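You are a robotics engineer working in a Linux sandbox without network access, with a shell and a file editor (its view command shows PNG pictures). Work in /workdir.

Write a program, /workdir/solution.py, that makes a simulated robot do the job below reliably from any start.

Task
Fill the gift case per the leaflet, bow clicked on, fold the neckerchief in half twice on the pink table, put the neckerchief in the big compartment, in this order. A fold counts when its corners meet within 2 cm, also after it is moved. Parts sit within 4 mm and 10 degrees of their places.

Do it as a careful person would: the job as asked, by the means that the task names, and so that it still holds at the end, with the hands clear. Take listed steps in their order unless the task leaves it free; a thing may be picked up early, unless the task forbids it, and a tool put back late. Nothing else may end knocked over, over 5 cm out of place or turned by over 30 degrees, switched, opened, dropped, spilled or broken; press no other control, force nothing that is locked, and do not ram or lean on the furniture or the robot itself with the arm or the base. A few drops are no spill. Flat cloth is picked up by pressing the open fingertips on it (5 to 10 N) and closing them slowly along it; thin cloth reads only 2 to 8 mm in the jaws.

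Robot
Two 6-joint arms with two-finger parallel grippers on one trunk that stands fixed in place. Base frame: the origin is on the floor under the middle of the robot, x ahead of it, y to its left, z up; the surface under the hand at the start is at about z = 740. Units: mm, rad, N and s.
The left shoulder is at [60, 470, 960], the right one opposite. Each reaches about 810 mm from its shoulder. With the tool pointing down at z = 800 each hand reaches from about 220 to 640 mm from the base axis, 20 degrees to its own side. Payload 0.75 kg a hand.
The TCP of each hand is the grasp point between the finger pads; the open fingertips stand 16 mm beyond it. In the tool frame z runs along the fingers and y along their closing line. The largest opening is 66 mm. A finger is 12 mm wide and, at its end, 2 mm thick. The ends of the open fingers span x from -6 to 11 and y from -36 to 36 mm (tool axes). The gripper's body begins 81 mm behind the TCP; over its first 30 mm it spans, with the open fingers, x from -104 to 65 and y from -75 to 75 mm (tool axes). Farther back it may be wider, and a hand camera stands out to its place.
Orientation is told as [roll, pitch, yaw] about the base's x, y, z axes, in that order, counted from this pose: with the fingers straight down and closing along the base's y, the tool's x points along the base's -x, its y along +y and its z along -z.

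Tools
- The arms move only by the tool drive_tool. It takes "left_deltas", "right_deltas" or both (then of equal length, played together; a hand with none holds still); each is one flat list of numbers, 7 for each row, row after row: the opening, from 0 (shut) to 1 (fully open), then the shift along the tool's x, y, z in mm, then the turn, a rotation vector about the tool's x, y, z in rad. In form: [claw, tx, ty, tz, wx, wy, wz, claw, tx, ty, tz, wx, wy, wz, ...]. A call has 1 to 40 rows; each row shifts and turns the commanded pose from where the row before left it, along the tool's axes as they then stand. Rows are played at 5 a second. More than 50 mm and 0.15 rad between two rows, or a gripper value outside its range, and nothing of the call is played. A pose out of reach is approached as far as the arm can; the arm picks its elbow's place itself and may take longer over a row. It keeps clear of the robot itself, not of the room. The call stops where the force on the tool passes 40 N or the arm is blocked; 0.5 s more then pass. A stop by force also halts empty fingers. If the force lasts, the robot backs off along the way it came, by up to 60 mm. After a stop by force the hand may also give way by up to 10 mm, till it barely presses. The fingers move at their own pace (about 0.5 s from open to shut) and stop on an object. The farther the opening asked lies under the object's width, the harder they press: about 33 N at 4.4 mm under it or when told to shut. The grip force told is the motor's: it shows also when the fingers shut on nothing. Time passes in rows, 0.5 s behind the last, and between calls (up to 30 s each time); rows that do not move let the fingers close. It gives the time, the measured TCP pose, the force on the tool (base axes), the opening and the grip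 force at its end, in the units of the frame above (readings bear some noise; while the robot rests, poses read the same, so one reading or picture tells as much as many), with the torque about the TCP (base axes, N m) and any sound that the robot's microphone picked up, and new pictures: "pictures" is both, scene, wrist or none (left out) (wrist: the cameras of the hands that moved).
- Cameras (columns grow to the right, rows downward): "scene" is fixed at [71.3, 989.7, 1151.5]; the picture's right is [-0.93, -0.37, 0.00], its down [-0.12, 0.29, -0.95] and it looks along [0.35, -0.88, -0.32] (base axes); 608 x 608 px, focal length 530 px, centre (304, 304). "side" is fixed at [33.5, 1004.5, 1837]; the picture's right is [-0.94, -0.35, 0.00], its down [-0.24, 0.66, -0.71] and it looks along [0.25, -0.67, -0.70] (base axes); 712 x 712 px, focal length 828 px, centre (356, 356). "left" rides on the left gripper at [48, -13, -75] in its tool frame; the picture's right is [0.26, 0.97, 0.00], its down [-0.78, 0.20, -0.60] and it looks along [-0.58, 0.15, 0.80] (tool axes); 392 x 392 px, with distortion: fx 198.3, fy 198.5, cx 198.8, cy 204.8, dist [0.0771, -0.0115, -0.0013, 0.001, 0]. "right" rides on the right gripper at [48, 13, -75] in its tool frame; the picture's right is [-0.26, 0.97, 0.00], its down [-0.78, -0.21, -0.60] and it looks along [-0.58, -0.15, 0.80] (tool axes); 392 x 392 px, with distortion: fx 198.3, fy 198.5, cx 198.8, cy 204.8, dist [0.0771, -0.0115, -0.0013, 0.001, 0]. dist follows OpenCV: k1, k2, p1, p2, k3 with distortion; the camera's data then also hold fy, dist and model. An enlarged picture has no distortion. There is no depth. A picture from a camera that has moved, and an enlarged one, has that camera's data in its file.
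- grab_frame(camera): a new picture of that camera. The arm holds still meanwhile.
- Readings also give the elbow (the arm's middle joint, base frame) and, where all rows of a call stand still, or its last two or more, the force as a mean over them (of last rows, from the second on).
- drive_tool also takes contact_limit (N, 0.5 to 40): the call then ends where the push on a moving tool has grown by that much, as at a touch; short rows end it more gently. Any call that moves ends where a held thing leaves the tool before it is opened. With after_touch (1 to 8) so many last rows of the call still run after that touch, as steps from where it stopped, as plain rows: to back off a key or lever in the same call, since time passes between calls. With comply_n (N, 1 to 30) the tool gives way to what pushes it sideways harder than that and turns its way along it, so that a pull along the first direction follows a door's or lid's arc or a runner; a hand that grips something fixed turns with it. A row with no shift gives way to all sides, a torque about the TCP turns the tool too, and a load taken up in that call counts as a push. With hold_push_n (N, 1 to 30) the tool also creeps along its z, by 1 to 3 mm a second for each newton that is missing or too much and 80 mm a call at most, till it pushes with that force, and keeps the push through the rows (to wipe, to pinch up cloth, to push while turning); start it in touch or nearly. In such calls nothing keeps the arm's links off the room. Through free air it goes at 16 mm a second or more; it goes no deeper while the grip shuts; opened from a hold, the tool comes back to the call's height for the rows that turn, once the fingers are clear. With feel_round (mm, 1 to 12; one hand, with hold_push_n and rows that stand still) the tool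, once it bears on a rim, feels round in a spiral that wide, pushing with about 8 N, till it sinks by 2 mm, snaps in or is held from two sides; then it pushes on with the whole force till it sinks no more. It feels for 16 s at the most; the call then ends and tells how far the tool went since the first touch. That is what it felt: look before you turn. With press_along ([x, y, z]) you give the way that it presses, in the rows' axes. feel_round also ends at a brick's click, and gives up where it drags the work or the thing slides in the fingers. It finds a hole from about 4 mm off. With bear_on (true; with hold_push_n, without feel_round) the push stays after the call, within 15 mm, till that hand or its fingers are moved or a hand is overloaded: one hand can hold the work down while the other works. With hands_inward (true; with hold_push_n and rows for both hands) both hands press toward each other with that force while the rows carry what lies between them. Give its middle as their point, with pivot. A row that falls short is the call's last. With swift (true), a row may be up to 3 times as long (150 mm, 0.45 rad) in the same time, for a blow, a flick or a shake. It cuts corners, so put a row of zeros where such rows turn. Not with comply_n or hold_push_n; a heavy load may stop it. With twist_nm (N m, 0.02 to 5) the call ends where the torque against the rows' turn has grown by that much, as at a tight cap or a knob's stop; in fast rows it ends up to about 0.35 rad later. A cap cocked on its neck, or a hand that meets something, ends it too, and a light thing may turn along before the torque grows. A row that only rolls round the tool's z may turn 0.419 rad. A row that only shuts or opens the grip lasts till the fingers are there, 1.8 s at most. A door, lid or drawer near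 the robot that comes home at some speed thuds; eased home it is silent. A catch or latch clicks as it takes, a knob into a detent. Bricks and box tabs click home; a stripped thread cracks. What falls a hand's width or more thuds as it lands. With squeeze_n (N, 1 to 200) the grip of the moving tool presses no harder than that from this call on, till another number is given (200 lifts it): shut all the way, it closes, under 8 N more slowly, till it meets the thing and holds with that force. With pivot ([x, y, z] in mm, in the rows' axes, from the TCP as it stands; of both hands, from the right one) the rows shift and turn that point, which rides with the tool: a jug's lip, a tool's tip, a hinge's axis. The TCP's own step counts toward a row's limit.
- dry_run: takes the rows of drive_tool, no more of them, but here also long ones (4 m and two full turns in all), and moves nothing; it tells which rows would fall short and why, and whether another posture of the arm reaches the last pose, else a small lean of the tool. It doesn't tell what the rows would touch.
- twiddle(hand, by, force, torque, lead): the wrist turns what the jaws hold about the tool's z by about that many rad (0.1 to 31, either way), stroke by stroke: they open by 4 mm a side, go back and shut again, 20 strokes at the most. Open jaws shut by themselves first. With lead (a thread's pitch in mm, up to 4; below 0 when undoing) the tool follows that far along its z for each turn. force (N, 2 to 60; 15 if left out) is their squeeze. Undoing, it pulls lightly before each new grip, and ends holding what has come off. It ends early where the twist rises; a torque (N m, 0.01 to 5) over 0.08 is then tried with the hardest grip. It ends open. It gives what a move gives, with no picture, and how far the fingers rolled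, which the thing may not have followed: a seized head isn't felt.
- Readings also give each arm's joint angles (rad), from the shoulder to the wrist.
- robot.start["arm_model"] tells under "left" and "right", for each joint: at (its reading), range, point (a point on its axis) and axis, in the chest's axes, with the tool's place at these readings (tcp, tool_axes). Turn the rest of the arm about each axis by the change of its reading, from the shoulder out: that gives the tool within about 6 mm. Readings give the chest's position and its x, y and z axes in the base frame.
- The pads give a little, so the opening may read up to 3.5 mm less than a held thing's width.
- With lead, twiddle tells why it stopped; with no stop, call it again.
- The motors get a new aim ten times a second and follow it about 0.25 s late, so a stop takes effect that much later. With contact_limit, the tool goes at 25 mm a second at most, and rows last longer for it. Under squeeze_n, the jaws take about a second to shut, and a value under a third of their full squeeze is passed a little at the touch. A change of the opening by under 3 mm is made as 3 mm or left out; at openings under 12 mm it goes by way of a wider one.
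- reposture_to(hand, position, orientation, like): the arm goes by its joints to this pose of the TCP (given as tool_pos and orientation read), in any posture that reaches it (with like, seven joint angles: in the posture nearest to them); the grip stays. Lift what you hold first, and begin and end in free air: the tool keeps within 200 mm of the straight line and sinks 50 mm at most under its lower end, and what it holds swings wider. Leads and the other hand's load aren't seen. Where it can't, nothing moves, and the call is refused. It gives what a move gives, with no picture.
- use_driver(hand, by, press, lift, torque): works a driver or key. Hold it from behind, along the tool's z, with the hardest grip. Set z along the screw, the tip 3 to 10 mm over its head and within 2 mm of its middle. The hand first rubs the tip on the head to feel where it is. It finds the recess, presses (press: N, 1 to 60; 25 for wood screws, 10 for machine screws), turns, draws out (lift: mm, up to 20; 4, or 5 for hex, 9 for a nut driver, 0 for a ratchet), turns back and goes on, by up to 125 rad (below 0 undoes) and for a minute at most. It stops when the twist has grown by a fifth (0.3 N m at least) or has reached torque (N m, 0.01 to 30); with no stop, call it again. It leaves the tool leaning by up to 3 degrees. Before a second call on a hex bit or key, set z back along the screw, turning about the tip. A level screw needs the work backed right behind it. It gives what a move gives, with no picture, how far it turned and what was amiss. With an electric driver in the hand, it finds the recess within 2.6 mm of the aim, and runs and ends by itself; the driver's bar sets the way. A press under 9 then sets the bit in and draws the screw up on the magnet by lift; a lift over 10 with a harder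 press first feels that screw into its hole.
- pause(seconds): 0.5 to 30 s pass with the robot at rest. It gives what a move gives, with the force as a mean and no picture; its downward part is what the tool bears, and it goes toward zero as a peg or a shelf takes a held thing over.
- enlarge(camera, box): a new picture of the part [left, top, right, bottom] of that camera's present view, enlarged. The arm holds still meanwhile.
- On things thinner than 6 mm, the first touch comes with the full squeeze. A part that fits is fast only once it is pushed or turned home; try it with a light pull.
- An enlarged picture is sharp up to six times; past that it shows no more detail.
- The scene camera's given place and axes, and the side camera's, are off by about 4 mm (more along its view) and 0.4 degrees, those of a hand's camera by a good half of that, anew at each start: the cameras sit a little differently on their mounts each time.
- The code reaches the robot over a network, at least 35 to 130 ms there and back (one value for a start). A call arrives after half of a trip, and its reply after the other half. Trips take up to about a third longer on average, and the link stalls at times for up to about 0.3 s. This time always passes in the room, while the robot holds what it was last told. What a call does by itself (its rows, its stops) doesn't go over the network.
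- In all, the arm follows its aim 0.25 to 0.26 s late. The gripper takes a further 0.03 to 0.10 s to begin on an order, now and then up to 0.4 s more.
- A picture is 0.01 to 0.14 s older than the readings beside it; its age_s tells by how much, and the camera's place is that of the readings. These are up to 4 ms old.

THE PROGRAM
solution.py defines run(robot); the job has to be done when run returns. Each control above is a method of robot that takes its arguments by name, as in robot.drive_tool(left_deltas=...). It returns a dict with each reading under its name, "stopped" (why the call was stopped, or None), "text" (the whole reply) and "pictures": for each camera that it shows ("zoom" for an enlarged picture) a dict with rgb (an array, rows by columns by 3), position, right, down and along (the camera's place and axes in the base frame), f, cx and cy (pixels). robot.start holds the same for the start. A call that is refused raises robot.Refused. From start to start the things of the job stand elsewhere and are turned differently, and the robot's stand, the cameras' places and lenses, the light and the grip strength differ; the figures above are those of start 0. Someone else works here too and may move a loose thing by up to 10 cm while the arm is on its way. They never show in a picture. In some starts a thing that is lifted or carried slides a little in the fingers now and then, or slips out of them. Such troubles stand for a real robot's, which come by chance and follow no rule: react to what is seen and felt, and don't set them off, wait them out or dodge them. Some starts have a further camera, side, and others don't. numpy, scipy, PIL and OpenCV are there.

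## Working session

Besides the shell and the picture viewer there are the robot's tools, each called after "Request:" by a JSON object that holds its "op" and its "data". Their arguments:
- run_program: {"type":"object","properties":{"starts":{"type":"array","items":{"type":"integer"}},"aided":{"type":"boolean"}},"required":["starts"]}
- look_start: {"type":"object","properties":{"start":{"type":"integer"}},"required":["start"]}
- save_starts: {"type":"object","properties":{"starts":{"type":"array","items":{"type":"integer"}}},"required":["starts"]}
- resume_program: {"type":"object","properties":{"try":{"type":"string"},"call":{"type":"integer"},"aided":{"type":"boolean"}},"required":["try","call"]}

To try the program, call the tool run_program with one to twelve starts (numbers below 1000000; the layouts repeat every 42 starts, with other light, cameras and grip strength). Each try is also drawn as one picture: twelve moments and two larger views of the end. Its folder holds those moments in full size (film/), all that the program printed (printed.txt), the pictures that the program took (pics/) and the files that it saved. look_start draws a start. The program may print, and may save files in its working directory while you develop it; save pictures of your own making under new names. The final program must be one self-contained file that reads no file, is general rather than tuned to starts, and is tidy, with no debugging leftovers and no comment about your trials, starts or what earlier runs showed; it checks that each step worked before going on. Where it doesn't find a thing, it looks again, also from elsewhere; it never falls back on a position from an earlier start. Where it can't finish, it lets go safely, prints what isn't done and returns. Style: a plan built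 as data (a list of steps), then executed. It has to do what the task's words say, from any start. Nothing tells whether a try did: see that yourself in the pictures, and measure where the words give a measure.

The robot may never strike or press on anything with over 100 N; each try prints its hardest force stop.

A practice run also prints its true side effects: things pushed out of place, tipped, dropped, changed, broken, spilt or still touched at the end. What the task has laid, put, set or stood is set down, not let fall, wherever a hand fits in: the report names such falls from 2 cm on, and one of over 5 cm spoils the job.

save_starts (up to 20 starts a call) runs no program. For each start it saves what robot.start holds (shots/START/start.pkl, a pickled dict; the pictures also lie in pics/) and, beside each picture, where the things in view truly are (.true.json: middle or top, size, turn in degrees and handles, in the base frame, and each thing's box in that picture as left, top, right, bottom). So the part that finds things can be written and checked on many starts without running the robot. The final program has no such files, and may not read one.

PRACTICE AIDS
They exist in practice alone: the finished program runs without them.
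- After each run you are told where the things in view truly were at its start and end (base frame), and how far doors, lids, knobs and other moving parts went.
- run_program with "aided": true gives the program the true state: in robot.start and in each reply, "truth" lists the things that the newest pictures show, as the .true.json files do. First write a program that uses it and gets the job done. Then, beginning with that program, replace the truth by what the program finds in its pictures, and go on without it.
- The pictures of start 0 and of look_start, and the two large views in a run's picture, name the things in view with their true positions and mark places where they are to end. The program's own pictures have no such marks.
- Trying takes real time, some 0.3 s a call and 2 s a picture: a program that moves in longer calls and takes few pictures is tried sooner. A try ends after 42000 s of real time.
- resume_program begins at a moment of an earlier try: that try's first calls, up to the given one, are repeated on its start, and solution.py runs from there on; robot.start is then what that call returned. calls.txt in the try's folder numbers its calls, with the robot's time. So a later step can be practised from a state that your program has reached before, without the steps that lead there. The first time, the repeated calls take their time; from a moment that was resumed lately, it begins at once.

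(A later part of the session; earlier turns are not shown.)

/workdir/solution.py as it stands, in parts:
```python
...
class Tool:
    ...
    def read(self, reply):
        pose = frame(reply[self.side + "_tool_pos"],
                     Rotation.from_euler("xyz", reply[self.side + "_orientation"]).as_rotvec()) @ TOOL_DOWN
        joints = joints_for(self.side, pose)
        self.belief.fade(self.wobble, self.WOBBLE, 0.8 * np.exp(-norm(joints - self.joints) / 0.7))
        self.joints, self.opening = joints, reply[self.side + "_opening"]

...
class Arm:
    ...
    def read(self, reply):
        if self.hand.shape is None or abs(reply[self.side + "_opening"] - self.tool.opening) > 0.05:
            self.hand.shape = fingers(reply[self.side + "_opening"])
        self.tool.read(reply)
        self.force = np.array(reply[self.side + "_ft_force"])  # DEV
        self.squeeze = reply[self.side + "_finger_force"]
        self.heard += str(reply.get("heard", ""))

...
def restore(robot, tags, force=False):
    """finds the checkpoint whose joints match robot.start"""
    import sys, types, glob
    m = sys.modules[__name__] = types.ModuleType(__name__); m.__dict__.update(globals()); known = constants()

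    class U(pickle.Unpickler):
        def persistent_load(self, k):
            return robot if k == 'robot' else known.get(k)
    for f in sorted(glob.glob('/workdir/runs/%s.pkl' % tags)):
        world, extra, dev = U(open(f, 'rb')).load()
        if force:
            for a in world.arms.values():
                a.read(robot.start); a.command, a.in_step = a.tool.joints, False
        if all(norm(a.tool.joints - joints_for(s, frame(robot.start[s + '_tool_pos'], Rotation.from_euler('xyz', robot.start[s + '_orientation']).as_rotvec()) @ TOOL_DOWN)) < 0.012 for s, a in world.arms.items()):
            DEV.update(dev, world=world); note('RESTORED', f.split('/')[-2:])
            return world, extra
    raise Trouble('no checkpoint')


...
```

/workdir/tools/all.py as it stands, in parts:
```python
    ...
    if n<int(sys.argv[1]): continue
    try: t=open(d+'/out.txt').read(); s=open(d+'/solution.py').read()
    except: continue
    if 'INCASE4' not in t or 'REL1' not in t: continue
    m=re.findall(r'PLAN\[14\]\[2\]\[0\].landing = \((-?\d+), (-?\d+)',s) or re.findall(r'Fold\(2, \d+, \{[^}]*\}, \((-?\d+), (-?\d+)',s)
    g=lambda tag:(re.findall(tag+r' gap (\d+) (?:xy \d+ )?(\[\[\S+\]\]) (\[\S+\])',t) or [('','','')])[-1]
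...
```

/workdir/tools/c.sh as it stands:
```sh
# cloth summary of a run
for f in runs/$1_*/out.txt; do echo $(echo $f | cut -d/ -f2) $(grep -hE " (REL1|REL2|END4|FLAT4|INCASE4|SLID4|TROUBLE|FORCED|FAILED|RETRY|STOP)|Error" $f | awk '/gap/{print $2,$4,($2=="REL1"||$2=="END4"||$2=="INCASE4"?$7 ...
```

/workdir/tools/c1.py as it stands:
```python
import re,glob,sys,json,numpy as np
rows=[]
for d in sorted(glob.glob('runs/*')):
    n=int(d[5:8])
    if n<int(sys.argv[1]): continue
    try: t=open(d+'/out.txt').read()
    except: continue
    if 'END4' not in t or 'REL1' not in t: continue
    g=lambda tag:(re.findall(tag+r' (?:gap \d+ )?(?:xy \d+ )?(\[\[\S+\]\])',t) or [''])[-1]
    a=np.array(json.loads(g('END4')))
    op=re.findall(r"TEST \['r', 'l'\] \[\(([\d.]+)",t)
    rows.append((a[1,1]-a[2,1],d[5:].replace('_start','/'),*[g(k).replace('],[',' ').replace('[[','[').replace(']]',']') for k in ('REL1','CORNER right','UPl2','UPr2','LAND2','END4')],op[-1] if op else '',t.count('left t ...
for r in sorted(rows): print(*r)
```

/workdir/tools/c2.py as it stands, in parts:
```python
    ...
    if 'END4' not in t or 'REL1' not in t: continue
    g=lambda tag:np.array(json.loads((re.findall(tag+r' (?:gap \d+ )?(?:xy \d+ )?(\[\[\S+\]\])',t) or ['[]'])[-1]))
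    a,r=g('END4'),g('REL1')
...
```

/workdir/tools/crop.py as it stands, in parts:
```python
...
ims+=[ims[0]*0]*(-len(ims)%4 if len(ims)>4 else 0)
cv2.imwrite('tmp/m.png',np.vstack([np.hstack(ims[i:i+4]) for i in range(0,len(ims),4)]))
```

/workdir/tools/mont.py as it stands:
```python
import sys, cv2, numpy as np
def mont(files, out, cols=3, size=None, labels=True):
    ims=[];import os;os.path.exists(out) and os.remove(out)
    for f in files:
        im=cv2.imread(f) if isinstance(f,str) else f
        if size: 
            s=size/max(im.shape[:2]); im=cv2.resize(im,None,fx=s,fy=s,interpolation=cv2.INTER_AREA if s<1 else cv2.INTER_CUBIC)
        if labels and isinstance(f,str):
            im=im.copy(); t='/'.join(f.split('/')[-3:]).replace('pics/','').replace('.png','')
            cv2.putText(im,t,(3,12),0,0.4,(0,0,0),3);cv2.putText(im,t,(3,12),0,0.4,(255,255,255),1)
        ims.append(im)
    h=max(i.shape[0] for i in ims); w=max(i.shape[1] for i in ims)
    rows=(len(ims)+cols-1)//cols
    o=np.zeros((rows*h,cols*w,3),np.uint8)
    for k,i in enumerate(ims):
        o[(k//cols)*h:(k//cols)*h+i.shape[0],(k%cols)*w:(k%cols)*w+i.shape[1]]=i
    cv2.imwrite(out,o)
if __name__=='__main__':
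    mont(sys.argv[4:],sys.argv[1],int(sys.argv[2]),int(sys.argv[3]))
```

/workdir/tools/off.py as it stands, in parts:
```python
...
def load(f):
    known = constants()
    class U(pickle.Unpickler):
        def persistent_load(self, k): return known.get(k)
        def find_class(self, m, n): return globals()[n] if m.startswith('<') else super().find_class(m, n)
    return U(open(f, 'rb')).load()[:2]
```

```bash
cd /workdir; sh tools/c.sh 151; python3 tools/c1.py 151
```

```text
151_start132 REL1 9 [[-3,-5,7],[0,6,5]] REL2 14 END4 9 [[-2,1,4],[-8,3,3],[-5,-3,5]] FLAT4 9 INCASE4 10 [[-1,0,4],[-7,4,2],[0,-2,5]] 0.20
151_start153 TROUBLE the neckerchief has slipped out; TROUBLE the neckerchief does not lie spread out; TROUBLE the neckerchief does not lie spread out; TROUBLE the neckerchief does not lie spread out; TROUBLE the neckerchief does not lie spread out; TROUBLE the neckerchief does not lie spread out; TROUBLE the neckerchief does not lie spread out; TROUBLE the neckerchief does not lie spread out; FAILED first fold;
151_start154 REL1 10 [[2,-5,1],[-1,7,7]] REL2 42 END4 16 [[2,2,3],[12,9,1],[10,9,9]] FLAT4 16 INCASE4 19 [[4,-1,1],[11,9,0],[11,9,12]] 0.18
151_start155 STOP ['stopped in row 5 (left hand): the held thing left th; TROUBLE the arm was stopped; RETRY long divider; STOP ['stopped in row 6 (left hand): the held thing left th; TROUBLE the arm was stopped; RETRY red bow; REL1 14 [[6,-11,5],[4,5,1]] REL2 22 END4 23 [[-7,-7,2],[12,5,1],[0,2,3]] FLAT4 22 INCASE4 22 [[-5,-10,0],[15,0,1],[5,-3,2]] 0.21
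151_start157 REL1 12 [[-6,1,0],[-3,9,8]] REL2 18 END4 15 [[5,6,1],[1,14,2],[-8,2,6]] FLAT4 16 INCASE4 12 [[5,3,1],[2,10,2],[-2,-1,4]] 0.19
151_start35 RETRY long divider; RETRY short divider; REL1 9 [[-2,-8,5],[3,3,3]] REL2 17 END4 10 [[0,3,2],[8,2,1],[-1,3,5]] FLAT4 9 INCASE4 8 [[-2,0,2],[3,1,2],[3,6,1]] 0.20
-1 151/35 [-2,-8,5 3,3,3] [2,-2,3 -1,-1,0] [-6,-22,15 -13,-23,3] [-3,-16,22 0,-20,1] [-1,3,3 -10,6,26 -22,4,15] [0,3,2 8,2,1 -1,3,5] 1.9 0
0 151/154 [2,-5,1 -1,7,7] [1,-2,8 -5,-4,0] [-10,-24,6 -16,-27,-1] [-7,-24,16 -8,-26,9] [4,4,2 -20,10,23 -25,4,18] [2,2,3 12,9,1 10,9,9] 1.6 0
3 151/155 [6,-11,5 4,5,1] [0,-3,1 -4,0,0] [-19,-24,7 -21,-20,9] [-2,-15,30 -4,-19,22] [-7,-6,4 -3,4,33 -12,2,24] [-7,-7,2 12,5,1 0,2,3] 1.9 2
6 151/132 [-3,-5,7 0,6,5] [-1,-2,5 -6,-2,0] [-10,-26,16 -15,-28,12] [-2,-15,13 -3,-26,10] [-3,4,6 -20,4,21 -23,-6,20] [-2,1,4 -8,3,3 -5,-3,5] 2.0 0
12 151/157 [-6,1,0 -3,9,8] [2,2,8 -6,-3,0] [-9,-20,12 -11,-22,14] [-3,-2,12 -5,-21,10] [6,5,1 -14,18,20 -17,-1,20] [5,6,1 1,14,2 -8,2,6] 1.8 0
```

```bash
cd /workdir && grep -v candidate runs/151_start153/out.txt | cut -c1-160 | sed -n '/STEP first/,$p' | head -32; grep -v candidate runs/151_start154/out.txt | cut -c1-160 | sed -n '/STEP second/,$p' | grep -E "gap|SEEN r|COVER"; tail -22 runs/151_start153/calls.txt | head -5; python3 - <<'EOF'
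import pickle
L=pickle.load(open('runs/151_start153/log.pkl','rb'))
k=[i for i,(n,a,r) in enumerate(L) if a.get('squeeze_n')==15][-1]
for i in range(k-2,k+22):
    n,a,r=L[i]
    if n!='grab_frame': print(i,n,r['time_s'],r['left_opening'],r['left_finger_force'],r['right_opening'],r['right_finger_force'],r['left_tool_pos'],r['right_tool_pos'],r['stopped'])
EOF
```

```text
424 STEP first fold
424 CHECKPOINT step12 358
427 PLACE [ 286.  -153.8]
435 STAGE [-75.2 -31.9] 1.45
439 settle 0 [0.6 0.7 0.4] [ 4.3 -3.7 -0.2]
442 touch right [ 0.7 -0.4  0.8] [ 2.9 -4.2 -1.5] [0.3 0.6 7. ]
450 STAGE [ 0.5 -1.7] -0.07
455 CORNER right [[-2,0,0]]
462 CORNER left [[1,0,0]]
466 settle 1 [ 0.4  0.3 -0.3] [-1.6 -3.3 -7.8]
469 touch right [-0.7  0.4  0.2] [-8.9 -0.  -4.1] [ 3.  -0.7 13.6]
471 settle 1 [ 0.4  0.4 -1.6] [7.2 2.4 6.2]
474 touch left [ 0.1 -0.6  0.2] [-1.8 -3.3 -0.8] [ 0.7 -1.5 12.4]
474 CHECKPOINT press1 390
478 SHUT [(1.6, 11.0), (1.6, 5.2)]
481 UPr1 [[-2,-13,9]]
481 TEST ['r', 'l'] [(1.6, 16.7), (0.7, 33.4)]
481 HELD1 [[-2,-13,9]] [[0,11,4]]
first fold: the neckerchief has slipped out
488 TROUBLE the neckerchief has slipped out
498 PLACE [ 286.  -153.8]
first fold: the neckerchief does not lie spread out
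528 TROUBLE the neckerchief does not lie spread out
528 PLACE [ 286.  -153.8]
first fold: the neckerchief does not lie spread out
532 TROUBLE the neckerchief does not lie spread out
532 PLACE [ 286.  -153.8]
first fold: the neckerchief does not lie spread out
535 TROUBLE the neckerchief does not lie spread out
535 PLACE [ 286.  -153.8]
first fold: the neckerchief does not lie spread out
537 TROUBLE the neckerchief does not lie spread out
661 SEEN right [[-4,-2,3],[-6,-6,0]]
664 SEEN right [[-5,-2,3],[-7,-5,0]]
670 SEEN right [[-3,-2,2],[-6,-5,0]]
676 LAND2 gap 33 xy 29 [[4,4,2],[-20,10,23],[-25,4,18]] [-3,-12] 23 0.22
676 COVER2 [9,0] [4,-20,-25,0]
688 REL2 gap 42 xy 37 [[3,2,3],[-28,9,29],[-34,5,24]] [-1,-10] 31 0.21
709 END4 gap 16 xy 15 [[2,2,3],[12,9,1],[10,9,9]] [-2,-9] 29 0.22
772 FLAT4 gap 16 xy 14 [[1,2,4],[9,11,1],[7,9,11]] [67,-80] 22 0.22
808 INCASE4 gap 19 xy 14 [[4,-1,1],[11,9,0],[11,9,12]] [61,-78] 32 0.18
424 532.6 s enlarge
425 532.7 s enlarge
426 534.9 s drive_tool
427 535.0 s enlarge
428 535.1 s enlarge
390 drive_tool 474.1 34.2 0.0 33.5 0.1 [305.4, -168.9, 765.9] [370.8, -469.1, 756.9] None
391 drive_tool 477.5 1.6 5.2 1.6 11.0 [300.2, -168.8, 764.4] [372.7, -471.9, 757.3] None
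392 drive_tool 478.9 1.1 32.7 1.6 16.6 [300.3, -168.7, 764.8] [372.7, -472.0, 757.3] None
393 drive_tool 481.1 0.7 33.4 1.6 16.7 [312.6, -169.5, 793.1] [374.7, -463.8, 781.4] None
396 drive_tool 482.6 0.7 33.0 1.6 17.3 [311.4, -166.7, 816.1] [374.0, -465.9, 802.3] None
397 drive_tool 485.1 0.7 32.8 1.6 16.4 [302.7, -126.0, 884.9] [366.2, -426.9, 870.8] None
398 drive_tool 487.9 0.5 33.3 1.6 16.2 [300.4, -126.9, 972.8] [367.0, -424.6, 961.8] None
399 drive_tool 492.4 0.5 32.9 1.6 17.2 [303.3, -126.8, 802.1] [365.3, -426.5, 791.6] None
400 drive_tool 493.6 15.7 0.0 15.7 0.1 [303.7, -126.7, 801.3] [365.1, -427.4, 790.6] None
401 drive_tool 496.1 15.7 0.1 15.7 0.0 [299.2, -115.7, 824.9] [361.7, -427.8, 812.8] None
402 drive_tool 498.2 15.7 0.1 15.7 0.1 [286.7, -78.2, 901.2] [357.9, -428.1, 894.4] None
403 drive_tool 504.1 15.7 0.2 15.7 0.0 [319.4, 589.0, 972.9] [358.0, -427.1, 895.0] None
404 drive_tool 508.5 15.7 0.1 65.7 0.1 [319.4, 589.0, 972.9] [453.7, -279.6, 943.3] NoneTraceback (most recent call last):
  File "<stdin>", line 6, in <module>
KeyError: 'time_s'
```

```bash
cd /workdir && python3 - <<'EOF'
import pickle,glob
for f in sorted(glob.glob('runs/*/log.pkl')):
    if int(f[5:8])<50: continue
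    try: L=pickle.load(open(f,'rb'))
    except: continue
    for s in ('left','right'):
        seq=[(i,r[s+'_opening'],r[s+'_finger_force']) for i,(n,a,r) in enumerate(L) if n=='drive_tool' and s+'_deltas' in a and a[s+'_deltas'][-7]==0 and r[s+'_opening']<1.05]
        if seq: print(f[5:-8],s[0],' '.join('%d:%.1f/%d'%x for x in seq[:9]))
EOF
```

```text
050_start1 r 73:1.0/28
050_start20 l 71:0.0/25 72:0.0/26
051_start1 l 71:0.8/28 73:0.8/28 76:1.0/29 77:1.0/29 83:1.0/28 84:1.0/29 88:1.0/29 89:1.0/28 92:1.0/29
051_start19 l 69:0.0/0
051_start3 l 164:0.0/0
053_start3 l 74:1.0/30 75:0.8/30 77:0.8/30 78:0.8/30 79:0.8/31 86:0.8/31 87:0.8/30 92:0.8/30 93:0.8/31
053_start4 l 74:1.0/33 75:0.6/32 77:0.6/33 78:0.6/33 79:0.6/32 86:0.6/33 87:0.6/32 92:0.6/32 93:0.6/33
055_start7 l 73:0.3/33
055_start7 r 225:0.0/25 226:0.0/26
058_start7 r 217:0.0/22 218:0.0/22 246:0.0/0 247:0.0/0
059_start15 l 160:0.6/0 161:0.6/0
059_start19 l 86:0.0/0 87:0.0/0
059_start20 l 166:0.3/0 167:0.3/0 306:0.9/0
059_start7 l 87:0.0/0 88:0.0/0
061_start1 r 13:0.0/22 14:0.0/22 15:0.0/22 16:0.0/22 17:0.0/22
062_start20 l 87:0.0/4 88:0.0/4
062_start22 l 74:0.0/0 75:0.0/0
062_start7 l 74:0.0/0 75:0.0/0
064_start0 l 326:0.8/33 327:0.8/33 328:0.8/33 332:0.8/33 333:0.8/33 334:0.8/33 335:0.8/32 336:0.8/32 337:0.8/33
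064_start13 l 299:0.8/33 300:0.8/33 301:0.8/32 305:0.8/32 306:0.8/32 307:0.8/32 308:0.8/32 309:0.8/32 310:0.8/33
064_start21 l 303:0.8/32 304:0.8/32 305:0.8/33 309:0.8/32 310:0.8/33 311:0.8/33 312:0.8/33 313:0.8/33 317:0.8/33
064_start49 l 297:0.8/32 298:0.8/32 299:0.8/32 303:0.8/32 304:0.8/32 305:0.8/32 309:0.8/33
064_start5 l 310:1.0/24 311:1.0/24 312:1.0/24 316:1.0/24 317:1.0/23 318:1.0/24 319:1.0/24 320:1.0/24 324:1.0/24
064_start53 l 345:1.0/22 346:1.0/21 347:1.0/22 351:1.0/21 352:1.0/22 353:1.0/22 354:1.0/22 358:1.0/22 379:1.0/22
066_start17 l 108:0.0/5
066_start25 l 78:1.0/22 79:1.0/21 84:1.0/21 87:1.0/22 88:1.0/21 93:1.0/21 94:1.0/21 95:1.0/22
068_start17 r 74:0.0/3 75:0.0/2
069_start51 l 77:0.7/0 78:0.7/0 82:0.7/0 83:0.7/0 84:0.7/0 89:0.7/0 90:0.7/0 91:0.7/0 96:0.7/0
070_start12 r 178:0.0/25 179:0.0/25 180:0.0/25 181:0.0/25 182:0.0/25 183:0.0/25 184:0.0/24 188:0.0/25 189:0.0/24
070_start14 r 177:0.0/22 178:0.0/22 179:0.0/22 180:0.0/23 181:0.0/22 182:0.0/22 183:0.0/23 184:0.0/23 188:0.0/22
070_start17 l 73:1.0/15 74:1.0/15 86:1.0/15 87:1.0/15 88:1.0/15 93:1.0/15 94:1.0/14 95:1.0/15 100:1.0/15
070_start17 r 73:0.0/24 74:0.0/23 195:0.0/25 196:0.0/25 197:0.0/25 198:0.0/26 199:0.0/25 200:0.0/25 201:0.0/26
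070_start2 r 176:0.0/23 177:0.0/23 178:0.0/23 179:0.0/23 180:0.0/23 181:0.0/23 182:0.0/23 186:0.0/23 187:0.0/24
070_start6 r 185:0.0/25 186:0.0/26 187:0.0/25 188:0.0/25 189:0.0/25 190:0.0/26 191:0.0/25 192:0.0/26 196:0.0/26
070_start8 l 75:0.8/29 77:0.8/29 78:0.8/29 79:0.8/28 84:0.8/29 85:0.8/29 86:0.8/29 91:0.8/28 92:0.8/28
070_start8 r 185:0.0/22 186:0.0/22 187:0.0/22 188:0.0/22 189:0.0/22 190:0.0/22 191:0.0/22 192:0.0/22 196:0.0/23
072_start17 l 9:0.0/25 10:0.0/25 11:0.0/25 12:0.0/26 13:0.0/25 14:0.0/25 15:0.0/25 16:0.0/25 37:0.0/25
072_start17 r 17:0.0/24 18:0.0/24 19:0.0/24 20:0.0/24 21:0.0/25 22:0.0/25 27:0.0/25 28:0.0/25 29:0.0/26
078_start3 l 70:0.0/0 71:0.0/0
078_start3 r 70:0.8/0 71:0.8/0
078_start7 l 90:0.0/26 92:0.0/25 96:0.0/25 98:0.0/26 100:0.0/25 104:0.0/25 106:0.0/26
078_start7 r 79:0.6/0 80:0.6/0
080_start11 l 75:0.8/32 76:0.3/33
080_start16 l 76:1.0/33 77:1.0/33 79:1.0/33 80:1.0/33 81:1.0/33 86:1.0/33 87:1.0/32 88:1.0/33 93:1.0/33
087_start27 l 74:0.7/22 76:0.7/22 78:0.7/23 80:0.7/22 86:0.7/23 87:0.7/23 88:0.7/22 93:0.7/23 94:0.7/22
099_start1 l 72:0.5/0 73:0.0/0 74:0.0/0
099_start11 l 76:0.0/0 77:0.0/0
099_start16 l 92:0.0/25 93:0.0/25
104_start1 l 57:0.0/21 140:0.0/21 370:0.0/18 624:0.0/18 712:0.5/0 773:0.8/28 774:0.8/29 775:0.8/29 776:0.8/29
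104_start12 l 61:0.0/25 142:0.0/22 195:0.4/0 273:0.0/24 352:0.0/25 425:0.8/33 426:0.8/33 427:0.8/33 429:0.0/25
105_start46 l 305:0.9/21 306:0.9/22 307:0.9/22 311:0.9/21 312:0.9/22 313:0.9/22 314:0.9/21 318:0.9/21
105_start56 l 342:0.8/29 343:0.8/29 344:0.8/30 348:0.8/30 349:0.8/29 350:0.8/29 354:0.8/30
105_start58 l 298:0.7/30 299:0.7/31 300:0.7/30 304:0.7/31 305:0.7/31 306:0.7/31 307:0.7/31 308:0.7/31 309:0.7/31
105_start61 l 320:0.0/15
105_start63 l 297:0.6/33 298:0.6/33 299:0.6/33 303:0.6/33 304:0.6/32 305:0.6/33 306:0.6/33 310:0.6/32 382:1.0/16
105_start67 l 298:0.8/32 299:0.8/32 300:0.8/33 304:0.8/33 305:0.8/32 306:0.8/32 307:0.8/33 311:0.8/33 463:0.0/25
108_start1 l 57:0.0/18 129:0.0/10 238:0.0/23
108_start12 l 61:0.0/20 127:0.0/0 185:0.8/32 186:0.8/32 187:0.8/32 189:0.0/26 217:0.8/32 218:0.8/33 219:0.8/33
108_start7 l 57:0.0/25 122:0.0/0 225:0.0/26
108_start8 l 57:0.0/17 119:0.0/22 180:0.8/29 181:0.8/29 182:0.8/29 184:0.0/22 277:0.0/20
108_start8 r 238:0.8/29 242:0.8/28 246:0.8/28 247:0.8/28 248:0.8/28 249:0.8/28 253:0.8/28
109_start17 l 75:1.0/33 76:1.0/33 77:0.0/33 195:0.0/0 196:0.0/0
109_start18 l 76:1.0/30 77:0.2/30 117:0.0/0 118:0.0/0
109_start2 l 73:0.0/0 74:0.0/0 77:0.0/23 78:0.0/22
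109_start25 r 160:0.0/0 161:0.0/0
109_start6 l 153:0.0/0 154:0.0/0
109_start9 r 252:0.0/17 253:0.0/17
110_start17 l 12:1.0/32 15:1.0/32
111_start17 l 1:0.0/25 3:0.0/26 5:0.0/26
113_start17 l 5:0.0/25
113_start17 r 5:1.0/17
114_start18 l 5:1.0/15
116_start17 r 76:1.0/16 77:1.0/17 78:1.0/16 81:1.0/16 83:1.0/16 85:1.0/16 91:1.0/16 96:1.0/17 97:1.0/16
125_start100 l 299:1.0/27 300:1.0/27 301:1.0/27 305:1.0/26 306:1.0/26 307:1.0/27 308:1.0/27 309:1.0/26 313:1.0/27
125_start86 l 317:0.7/32 318:0.7/31 319:0.7/31 323:0.7/32 324:0.7/31 325:0.7/32 326:0.7/32 327:0.7/32 328:0.7/32
125_start89 l 152:0.0/16 337:0.0/15
125_start92 l 301:0.8/32 302:0.8/32 303:0.8/32 307:0.8/33 308:0.8/32 309:0.8/33 310:0.8/32 314:0.8/32
125_start96 l 298:0.9/32 299:0.9/33 300:0.9/32 304:0.9/33 305:0.9/33 309:0.9/33
125_start97 l 315:1.0/21 316:1.0/22 317:1.0/21 321:1.0/21 322:1.0/22 323:1.0/21 324:1.0/22 328:1.0/21
128_start103 l 157:0.0/16 356:1.0/21 357:1.0/21 358:1.0/20 362:1.0/21 363:1.0/21 364:1.0/20 365:1.0/21 369:1.0/20
128_start104 l 309:0.9/32 310:0.9/33 311:0.9/33 315:0.9/32 316:0.9/33 317:0.9/32 318:0.9/32 319:0.9/33 320:0.9/33
128_start106 l 313:0.8/33 314:0.8/32 315:0.8/32 319:0.8/33 320:0.8/32 321:0.8/33 322:0.8/33 326:0.8/32
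128_start89 l 325:1.0/20 326:1.0/20 327:1.0/20 331:1.0/20 332:1.0/20 336:1.0/21
128_start97 l 305:1.0/22 306:1.0/22 307:1.0/22 311:1.0/21 312:1.0/22 313:1.0/21 314:1.0/21 318:1.0/21
137_start105 l 314:0.8/32 315:0.8/33 316:0.8/32 320:0.8/33 321:0.8/33 322:0.8/32 323:0.8/32 327:0.8/33
137_start114 l 335:0.8/32 336:0.8/32 337:0.8/33 341:0.8/32 342:0.8/33 343:0.8/32 344:0.8/33 348:0.8/33
137_start87 l 330:0.8/25 331:0.8/24 332:0.8/25 336:0.8/24 337:0.8/25 338:0.8/25 339:1.0/25 343:1.0/25
137_start88 l 325:0.8/32 326:0.8/33 327:0.8/33 331:0.8/33 332:0.8/33 333:0.8/33 337:0.8/33
137_start98 l 333:0.9/21 334:0.9/22 335:0.9/21 339:0.9/21 340:0.9/22 341:0.9/22 345:0.9/21
137_start99 l 301:1.0/24 302:1.0/24 303:1.0/25 307:1.0/25 308:1.0/25 309:1.0/25 310:1.0/25 314:1.0/24 315:1.0/25
140_start33 l 31:0.0/19 32:0.0/19 33:0.0/19 34:0.0/19 35:0.0/19 36:0.0/19 37:0.0/19 38:0.0/20 39:0.0/19
140_start34 l 31:0.0/25 32:0.0/25 33:0.0/25 34:0.0/25 35:0.0/25 36:0.0/26 37:0.0/25 38:0.0/25 39:0.0/25
141_start39 l 311:0.7/33 312:0.7/32 313:0.7/33 317:0.7/33 318:0.7/32 319:0.7/33 320:0.7/33 324:0.7/32
141_start40 l 505:0.9/32 506:0.9/33 507:0.9/32 511:0.9/33 512:0.9/32 513:0.9/33 514:0.9/32 518:0.9/32 600:0.9/33
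141_start41 l 305:0.9/27 306:0.9/27 307:0.9/27 311:0.9/26 312:0.9/27 313:0.9/26 314:0.9/27 318:0.9/27
146_start34 l 334:0.8/33 335:0.8/33 336:0.8/33 340:0.8/33 341:0.8/33 342:0.8/32 343:0.8/33 344:0.8/32 348:0.8/32
147_start76 l 126:0.0/21 212:0.9/27 213:0.9/26 214:0.9/27 218:0.9/26 219:0.9/27 223:0.9/27
150_start0 l 377:0.8/33 378:0.8/32 379:0.8/32 383:0.8/33 384:0.8/33 385:0.8/33 389:0.8/33
150_start132 l 367:0.9/24 368:0.9/24 369:0.9/25 373:0.9/24 374:0.9/25 375:0.9/25 376:0.9/25 380:0.9/24
150_start143 l 328:1.0/21 329:1.0/20 330:1.0/21 334:1.0/20 335:1.0/20 336:1.0/21 337:1.0/21 338:1.0/20 342:1.0/21
150_start144 l 305:0.7/26 306:0.7/27 307:0.7/27 311:0.7/26 312:0.7/27 313:0.7/27 317:0.7/27
150_start149 l 307:0.8/33 308:0.8/33 309:0.8/33 313:0.8/32 314:0.8/33 315:0.8/33 319:0.8/32
150_start150 l 313:0.7/33 314:0.7/33 315:0.7/33 319:0.7/32 320:0.7/32 321:0.7/33 325:0.7/33
151_start132 l 323:0.9/24 324:0.9/25 325:0.9/25 329:0.9/25 330:0.9/24 331:0.9/24 335:0.9/25 413:0.9/14 418:0.9/14
151_start153 l 309:0.7/32 310:0.7/32 311:0.7/32 315:0.7/32 316:0.7/32 320:0.7/33 393:0.7/33 396:0.7/33 397:0.7/32
151_start155 l 55:0.0/26 293:0.0/22 385:0.9/33 386:0.9/33 387:0.9/33 391:0.9/33 392:0.9/33 393:0.9/33 394:0.9/33
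151_start157 l 310:0.7/33 311:0.7/33 312:0.7/32 316:0.7/33 317:0.7/33 318:0.7/32 319:0.7/32 320:0.7/32 324:0.7/33
151_start35 l 339:0.8/32 340:0.8/33 341:0.8/33 345:0.8/32 346:0.8/33 347:0.8/33 348:0.8/32 352:0.8/32
```

```bash
cd /workdir && cat > tools/flap.py <<'EOF'
import re,glob,sys,json,pickle,numpy as np,cv2
def data(first=116):
    rows=[]
    for d in sorted(glob.glob('runs/*')):
        n=int(d[5:8])
        if n<first: continue
        try: t=open(d+'/out.txt').read(); s=open(d+'/solution.py').read()
        except: continue
        if 'END4' not in t or 'REL1' not in t or 'RESTORED' in t or 'VARIANT' in t: continue
        g=lambda tag:np.array(json.loads((re.findall(tag+r' (?:gap \d+ )?(?:xy \d+ )?(\[\[\S+\]\])',t) or ['[]'])[-1]))
        m=re.findall(r'PLAN\[14\]\[2\]\[0\].landing = \((-?\d+), (-?\d+)',s) or re.findall(r'Fold\(2, \d+, \{[^}]*\}, \((-?\d+), (-?\d+)',s)
        r=dict(d=d,land=np.array(m[-1],int),**{k:g(k) for k in ('REL1','HELD1','UPr2','LAND2','REL2','END4','FLAT4','INCASE4')})
        for k in (1,2):
            c=re.findall(r'CHECKPOINT over%d (\d+)'%k,t)
            if c:
                for side in ('left','right'):
                    ps=sorted(glob.glob(d+'/pics/*_%s.png'%side),key=lambda p:int(p.split('/')[-1].split('_')[0]))
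                    r[side+str(k)]=[p for p in ps if int(c[-1])-22<int(p.split('/')[-1].split('_')[0])<=int(c[-1])+8]
        rows.append(r)
    return rows
if __name__=='__main__':
    R=[r for r in data() if r.get('right2')]
    R.sort(key=lambda r:r['END4'][1,0]-r['land'][0])
    print(len(R))
    ims=[]
    for r in R[:6]+R[-6:]:
        im=cv2.resize(cv2.imread(r['right2'][int(sys.argv[1])])[40:320,50:330],(380,380))
        cv2.putText(im,'%s x%d y%d z%d'%(r['d'][5:].replace('_start','/'),r['END4'][1,0]-r['land'][0]-28,r['END4'][1,1],r['LAND2'][1,2]),(3,16),0,0.55,(0,255,0),2); ims.append(im)
    cv2.imwrite('tmp/m.png',np.vstack([np.hstack(ims[i:i+4]) for i in (0,4,8)]))
EOF
python3 tools/flap.py -2
```

```text
34Traceback (most recent call last):
  File "/workdir/tools/flap.py", line 27, in <module>
    im=cv2.resize(cv2.imread(r['right2'][int(sys.argv[1])])[40:320,50:330],(380,380))
                             ~~~~~~~~~~~^^^^^^^^^^^^^^^^^^
IndexError: list index out of range
```

View /workdir/tmp/m.png

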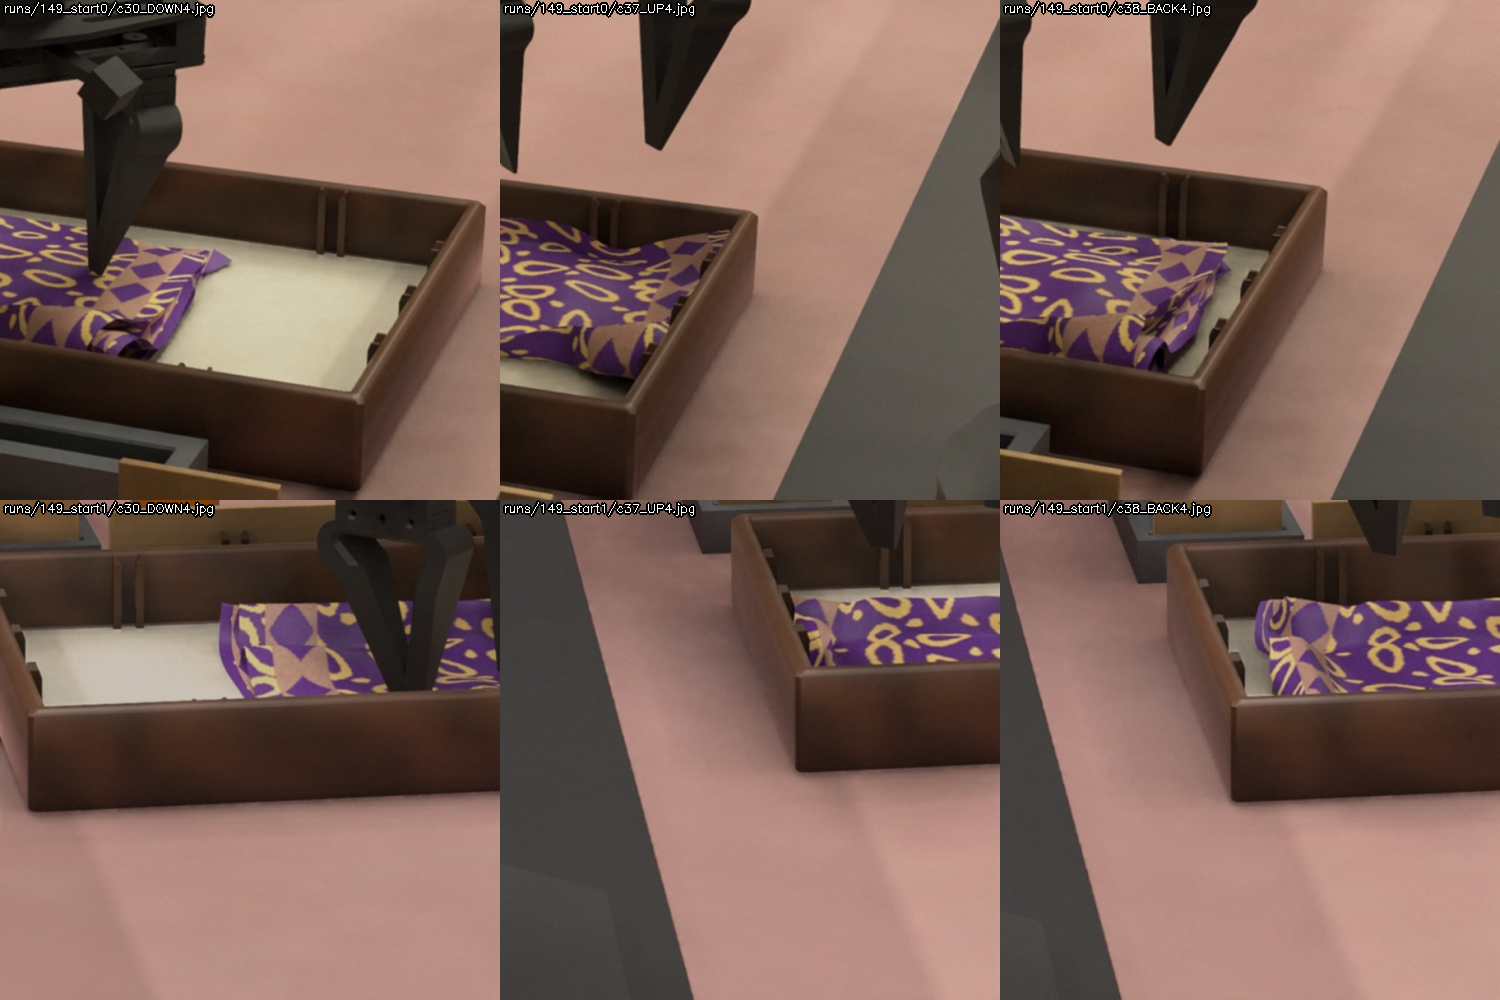

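```bash
cd /workdir; wc -l src/*; cat src/sb_cloth.py
```

```text
   224 src/dev.py
   126 src/s1_geometry.py
   155 src/s2_shapes.py
   125 src/s3_belief.py
   325 src/s4_vision.py
   153 src/s5_arm.py
   130 src/s6_world.py
   101 src/s7_routes.py
   180 src/s8_parts.py
   363 src/s9_assembly.py
   110 src/sa_sight.py
   192 src/sb_cloth.py
   225 src/sc_folding.py
    60 src/sz_plan.py
  2469 total


# ---------------------------------------------------------------------------------------------
# Sliding, pinching and carrying the cloth
# ---------------------------------------------------------------------------------------------

LEANS = np.arange(0, 0.9, 0.01)


def on_top(pose, height=0.0, opening=20.0):
    """The tool pose with its lowest fingertip at that height."""
    return raised(pose, height - apply(pose, finger_points(opening))[:, 2].min())


def press_on(arm, pose, force, thickness, level=TABLE_Z):
    """Sets the fingertips on cloth of that thickness; the touch tells how high the hand truly is."""
    arm.settle(raised(pose, 6), 1.5)
    arm.move(raised(pose, thickness - 1.2), step=3)
    arm.push(-force * UP)
    arm.tool.feel_height(arm.tip(), (on_top(arm.pose(), level + thickness, arm.grip) - arm.pose())[2, 3])
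    note("touch", arm.side, (arm.pose() - pose)[:3, 3], turn_of(inv(pose) @ arm.pose()) * 1e3, arm.force)  # DEV


def room_round(world, pose, enough):
    """How far the cloth at that pose would be from the other things."""
    edges = apply(raised(pose, 2), surface_points(world.cloth.shape, 10))
    return min([enough] + [shape.distances(apply(inv(place), edges)).min() for shape, place in world.scene(world.cloth)[2:]])


def sliding_way(world, goal):
    """The cloth's poses on its way to the goal; it first backs off from what it would be pushed against."""
    start = world.cloth.pose()
    turns = [frame((-back, 0, 0)) @ start for back in (0, 20, 40, 60)]
    turn = best_of(turns, lambda turn: min(room_round(world, pose, 4) for pose in between(goal, turn, 8)), 4)
    return [start] + line(start, turn, 6) + line(turn, goal, 6, 0.04)


def slide(world, arm, goal, spot=(0, 0, 0)):
    """Moves the cloth over what it lies on, with the open fingertips pressed on a spot of it."""
    way, room = sliding_way(world, goal), Room(world, arm, [world.cloth], alone=True)

    def cost(hand):
        poses = [pose @ hand for pose in way[::6] + [goal]]
        effort = sum(strain(arm, pose, 30) for pose in poses)
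        return effort if effort < np.inf and min(map(room.arm_gap, poses)) > 10 else np.inf

    hand = min((on_top(hand_at(spot, yaw, lean)) for yaw in spins(8) for lean in (0, 0.3, -0.3, 0.6, -0.6)), key=cost)
    if cost(hand) == np.inf:
        raise Trouble("the neckerchief is out of reach")
    make_way(world, arm)
    arm.grip = FULL_OPENING
    travel(world, arm, within_reach(arm, raised(way[0] @ hand, 50)))
    press_on(arm, way[0] @ hand, 2, 0.7, goal[2, 3])
    arm.push(-2 * UP, [pose @ hand for pose in way[1:]])
    arm.move(within_reach(arm, raised(arm.pose(), 60)), step=12)
    world.cloth.put(None, goal, on_table(6, 0.08))


def smooth(world, arm, spot, tilt=0.013):
    """One fingertip holds the cloth down at the spot; the other, a little higher, strokes it out along the spot's x."""
    hand, openings = frame(turn=(0, -tilt, 0)) @ hand_at((0, 0, 0), -QUARTER), np.linspace(7, 64, 15)
    path = [spot @ frame((opening / 2, 0, tilt * opening / 2)) @ hand for opening in openings]
    make_way(world, arm)
    arm.grip = openings[0]
    travel(world, arm, raised(path[0], 40))
    press_on(arm, path[0], 3, 2, spot[2, 3])
    arm.push(-3 * UP, path, openings)
    arm.move(raised(arm.pose(), 60))


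def lay_ready(world, arm, goal, point, will_do=lambda: True):
    """Slides the cloth till a point of it, given in half lengths and widths, lies at the goal."""
    cloth = world.cloth
    for _ in range(5):
        look_at_cloth(world, arm)
        offset = frame(cloth.shape.high * (*point, 0))
        miss = inv(goal) @ cloth.pose() @ offset
        note("STAGE", miss[:2, 3], np.degrees(turn_of(miss)[2]))  # DEV
        if norm(miss[:2, 3]) < 10 and abs(turn_of(miss)[2]) < 0.08 and will_do():
            return
        slide(world, arm, goal @ inv(offset) @ yawed(-0.12 * turn_of(miss)[2]))  # it turns less than the hand
    raise Trouble("the neckerchief does not come to lie right")


def lean_into_reach(arm, pose):
    """The pose, leaned about its fingertips towards or away from the shoulder as little as it takes."""
    tip = apply(pose, FINGERTIP)
    axis = unit(np.cross(tip - SHOULDERS[arm.side], UP))
    leans = sorted(np.r_[LEANS, -LEANS[1:25]], key=abs)
    return best_of((frame(tip, axis * lean) @ frame(-tip) @ pose for lean in leans), arm.leeway, 0.07)


def carry(goals, step=10.0, learn=0.0):
    """Takes the hands to their goals together, the fingertips in straight lines."""
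    for _ in range(3):
        count, paths = max(len(line(arm.pose(), goal, step)) for arm, goal in goals.items()), {}
        for arm, goal in goals.items():
            tips = between(arm.pose() @ frame(FINGERTIP), goal @ frame(FINGERTIP), count)
            paths[arm] = [arm.tool.readings_at(lean_into_reach(arm, tip @ frame(-FINGERTIP))) for tip in tips]
        try:
            return drive(paths, {}, learn)
        except Slipped:
            note("CARRY STOP", [arm.tool.opening for arm in goals])  # DEV
            continue
    raise Trouble("the cloth keeps slipping")


class Pinch:
    """A hold on an edge of the cloth, at a frame whose x points inwards.  The hand is given in that frame."""
    OUTSIDE = 7

    def __init__(self, arm, edge, hand, opening, layers, creep=0.5):
        self.arm, self.edge, self.hand, self.opening, self.layers, self.creep = arm, edge, hand, opening, layers, creep
        self.force = 12 + 10 * norm(hand[:2, 2]) * (layers == 1)  # leaning fingers ride over one layer more easily

    def spot(self, opening=0.0):
        """Where the middle between the fingers is while they close."""
        return self.edge @ frame((self.opening / 2 - self.OUTSIDE + self.creep * (self.opening - opening) / 2, 0, 0))

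    def stroke(self, opening):
        """The hand tilts as it closes, so that the outer finger stays on the table and sweeps up all layers."""
        width = max(opening, 8)
        tilt = min((1 + 0.5 * self.layers - 0.7 * width / self.opening) / width, 0.17)
        return on_top(self.spot(width) @ frame(turn=(0, -tilt, 0)) @ self.hand, TABLE_Z + 0.2, width)

    def above(self, height):
        return raised(self.spot(self.opening) @ self.hand, height)


def holding(arm):
    return not arm.grip and arm.tool.opening > (0.5 if arm.squeeze > 1 else 1.3)


def gather(pinches):
    """Closes the fingers slowly along the table.  The robot may stop when the cloth slides past them: they go on."""
    for _ in range(4):
        opening = max(pinch.arm.tool.opening for pinch in pinches)
        openings, paths = np.r_[np.linspace(opening, 0, int(opening / 3) + 2)[1:], 0], {}
        for pinch in pinches:
            paths[pinch.arm] = [pinch.arm.bent(pinch.arm.tool.readings_at(pinch.stroke(gap)), -pinch.force * UP)
                                for gap in openings]
        with contextlib.suppress(Slipped):
            drive(paths, dict.fromkeys(paths, openings * (openings > 9)), squeeze_n=200)
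            note("SHUT", [(arm.tool.opening, arm.squeeze) for arm in paths])  # DEV
            return play(dict.fromkeys(paths, [[0] * 7] * 4), squeeze_n=15)
    raise Trouble("the cloth keeps slipping")


def pick_up(pinches):
    """Pinches the cloth and lifts it a little.

    Of two layers the crease is taken first: that raises the loose edges, so that the other hand gets both.
    """
    carry({pinch.arm: pinch.above(25) for pinch in pinches}, 15)
    for pinch in pinches:
        press_on(pinch.arm, pinch.stroke(pinch.opening), 12, 0.2)
    checkpoint(DEV["world"], "press%d" % pinches[0].layers, pinches)  # DEV
    for group in [[pinch] for pinch in pinches[::-1]] if pinches[0].layers == 2 else [pinches]:
        gather(group)
        carry({pinch.arm: pinch.spot() @ frame((0, -3 * pinch.arm.sign, 28)) @ pinch.hand for pinch in group}, 5)
        held(DEV["world"], "UP" + group[0].arm.side[0], pinches[0].edge, [pinches[0].arm])  # DEV
        if not all(holding(pinch.arm) for pinch in group):
            release([pinch.arm for pinch in pinches], group[0].opening)
            raise Trouble("the fingers get no hold of the neckerchief")
    for pinch in pinches:
        if not pinch.arm.in_step:
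            pinch.arm.resync()
    note("TEST", [pinch.arm.side[0] for pinch in pinches], [(pinch.arm.tool.opening, pinch.arm.squeeze) for pinch in pinches])  # DEV


def release(arms, opening):
    """Lets the pleats go without spreading them, and draws the fingers off along their length."""
    for arm in arms:
        arm.grip = opening
    play({arm: [[opening / FULL_OPENING] + [0] * 6] * 2 for arm in arms})
    for length, step in ((25, 3), (85, 15)):
        carry({arm: arm.pose() @ frame((0, 0, -length)) for arm in arms}, step)


def put_cloth_down(world):
    """Lowers the hands that are shut on the cloth as far as there is room, and lets it go."""
    rooms = {arm: Room(world, arm, [world.cloth], alone=True) for arm in world.arms.values()
             if not arm.grip and not arm.held}

    def has_room(arm, drop):
        pose = lean_into_reach(arm, raised(arm.pose(), -drop))
        return min(rooms[arm].gap(apply(pose, FINGER_POINTS)), rooms[arm].arm_gap(pose)) > 5

    if any(holding(arm) and arm.tool.opening < 8 for arm in rooms):
        drop = next(drop for drop in itertools.count(0, 5) if not all(has_room(arm, drop + 5) for arm in rooms))
        carry({arm: raised(arm.pose(), -drop) for arm in rooms})
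        release(rooms, 16)
```

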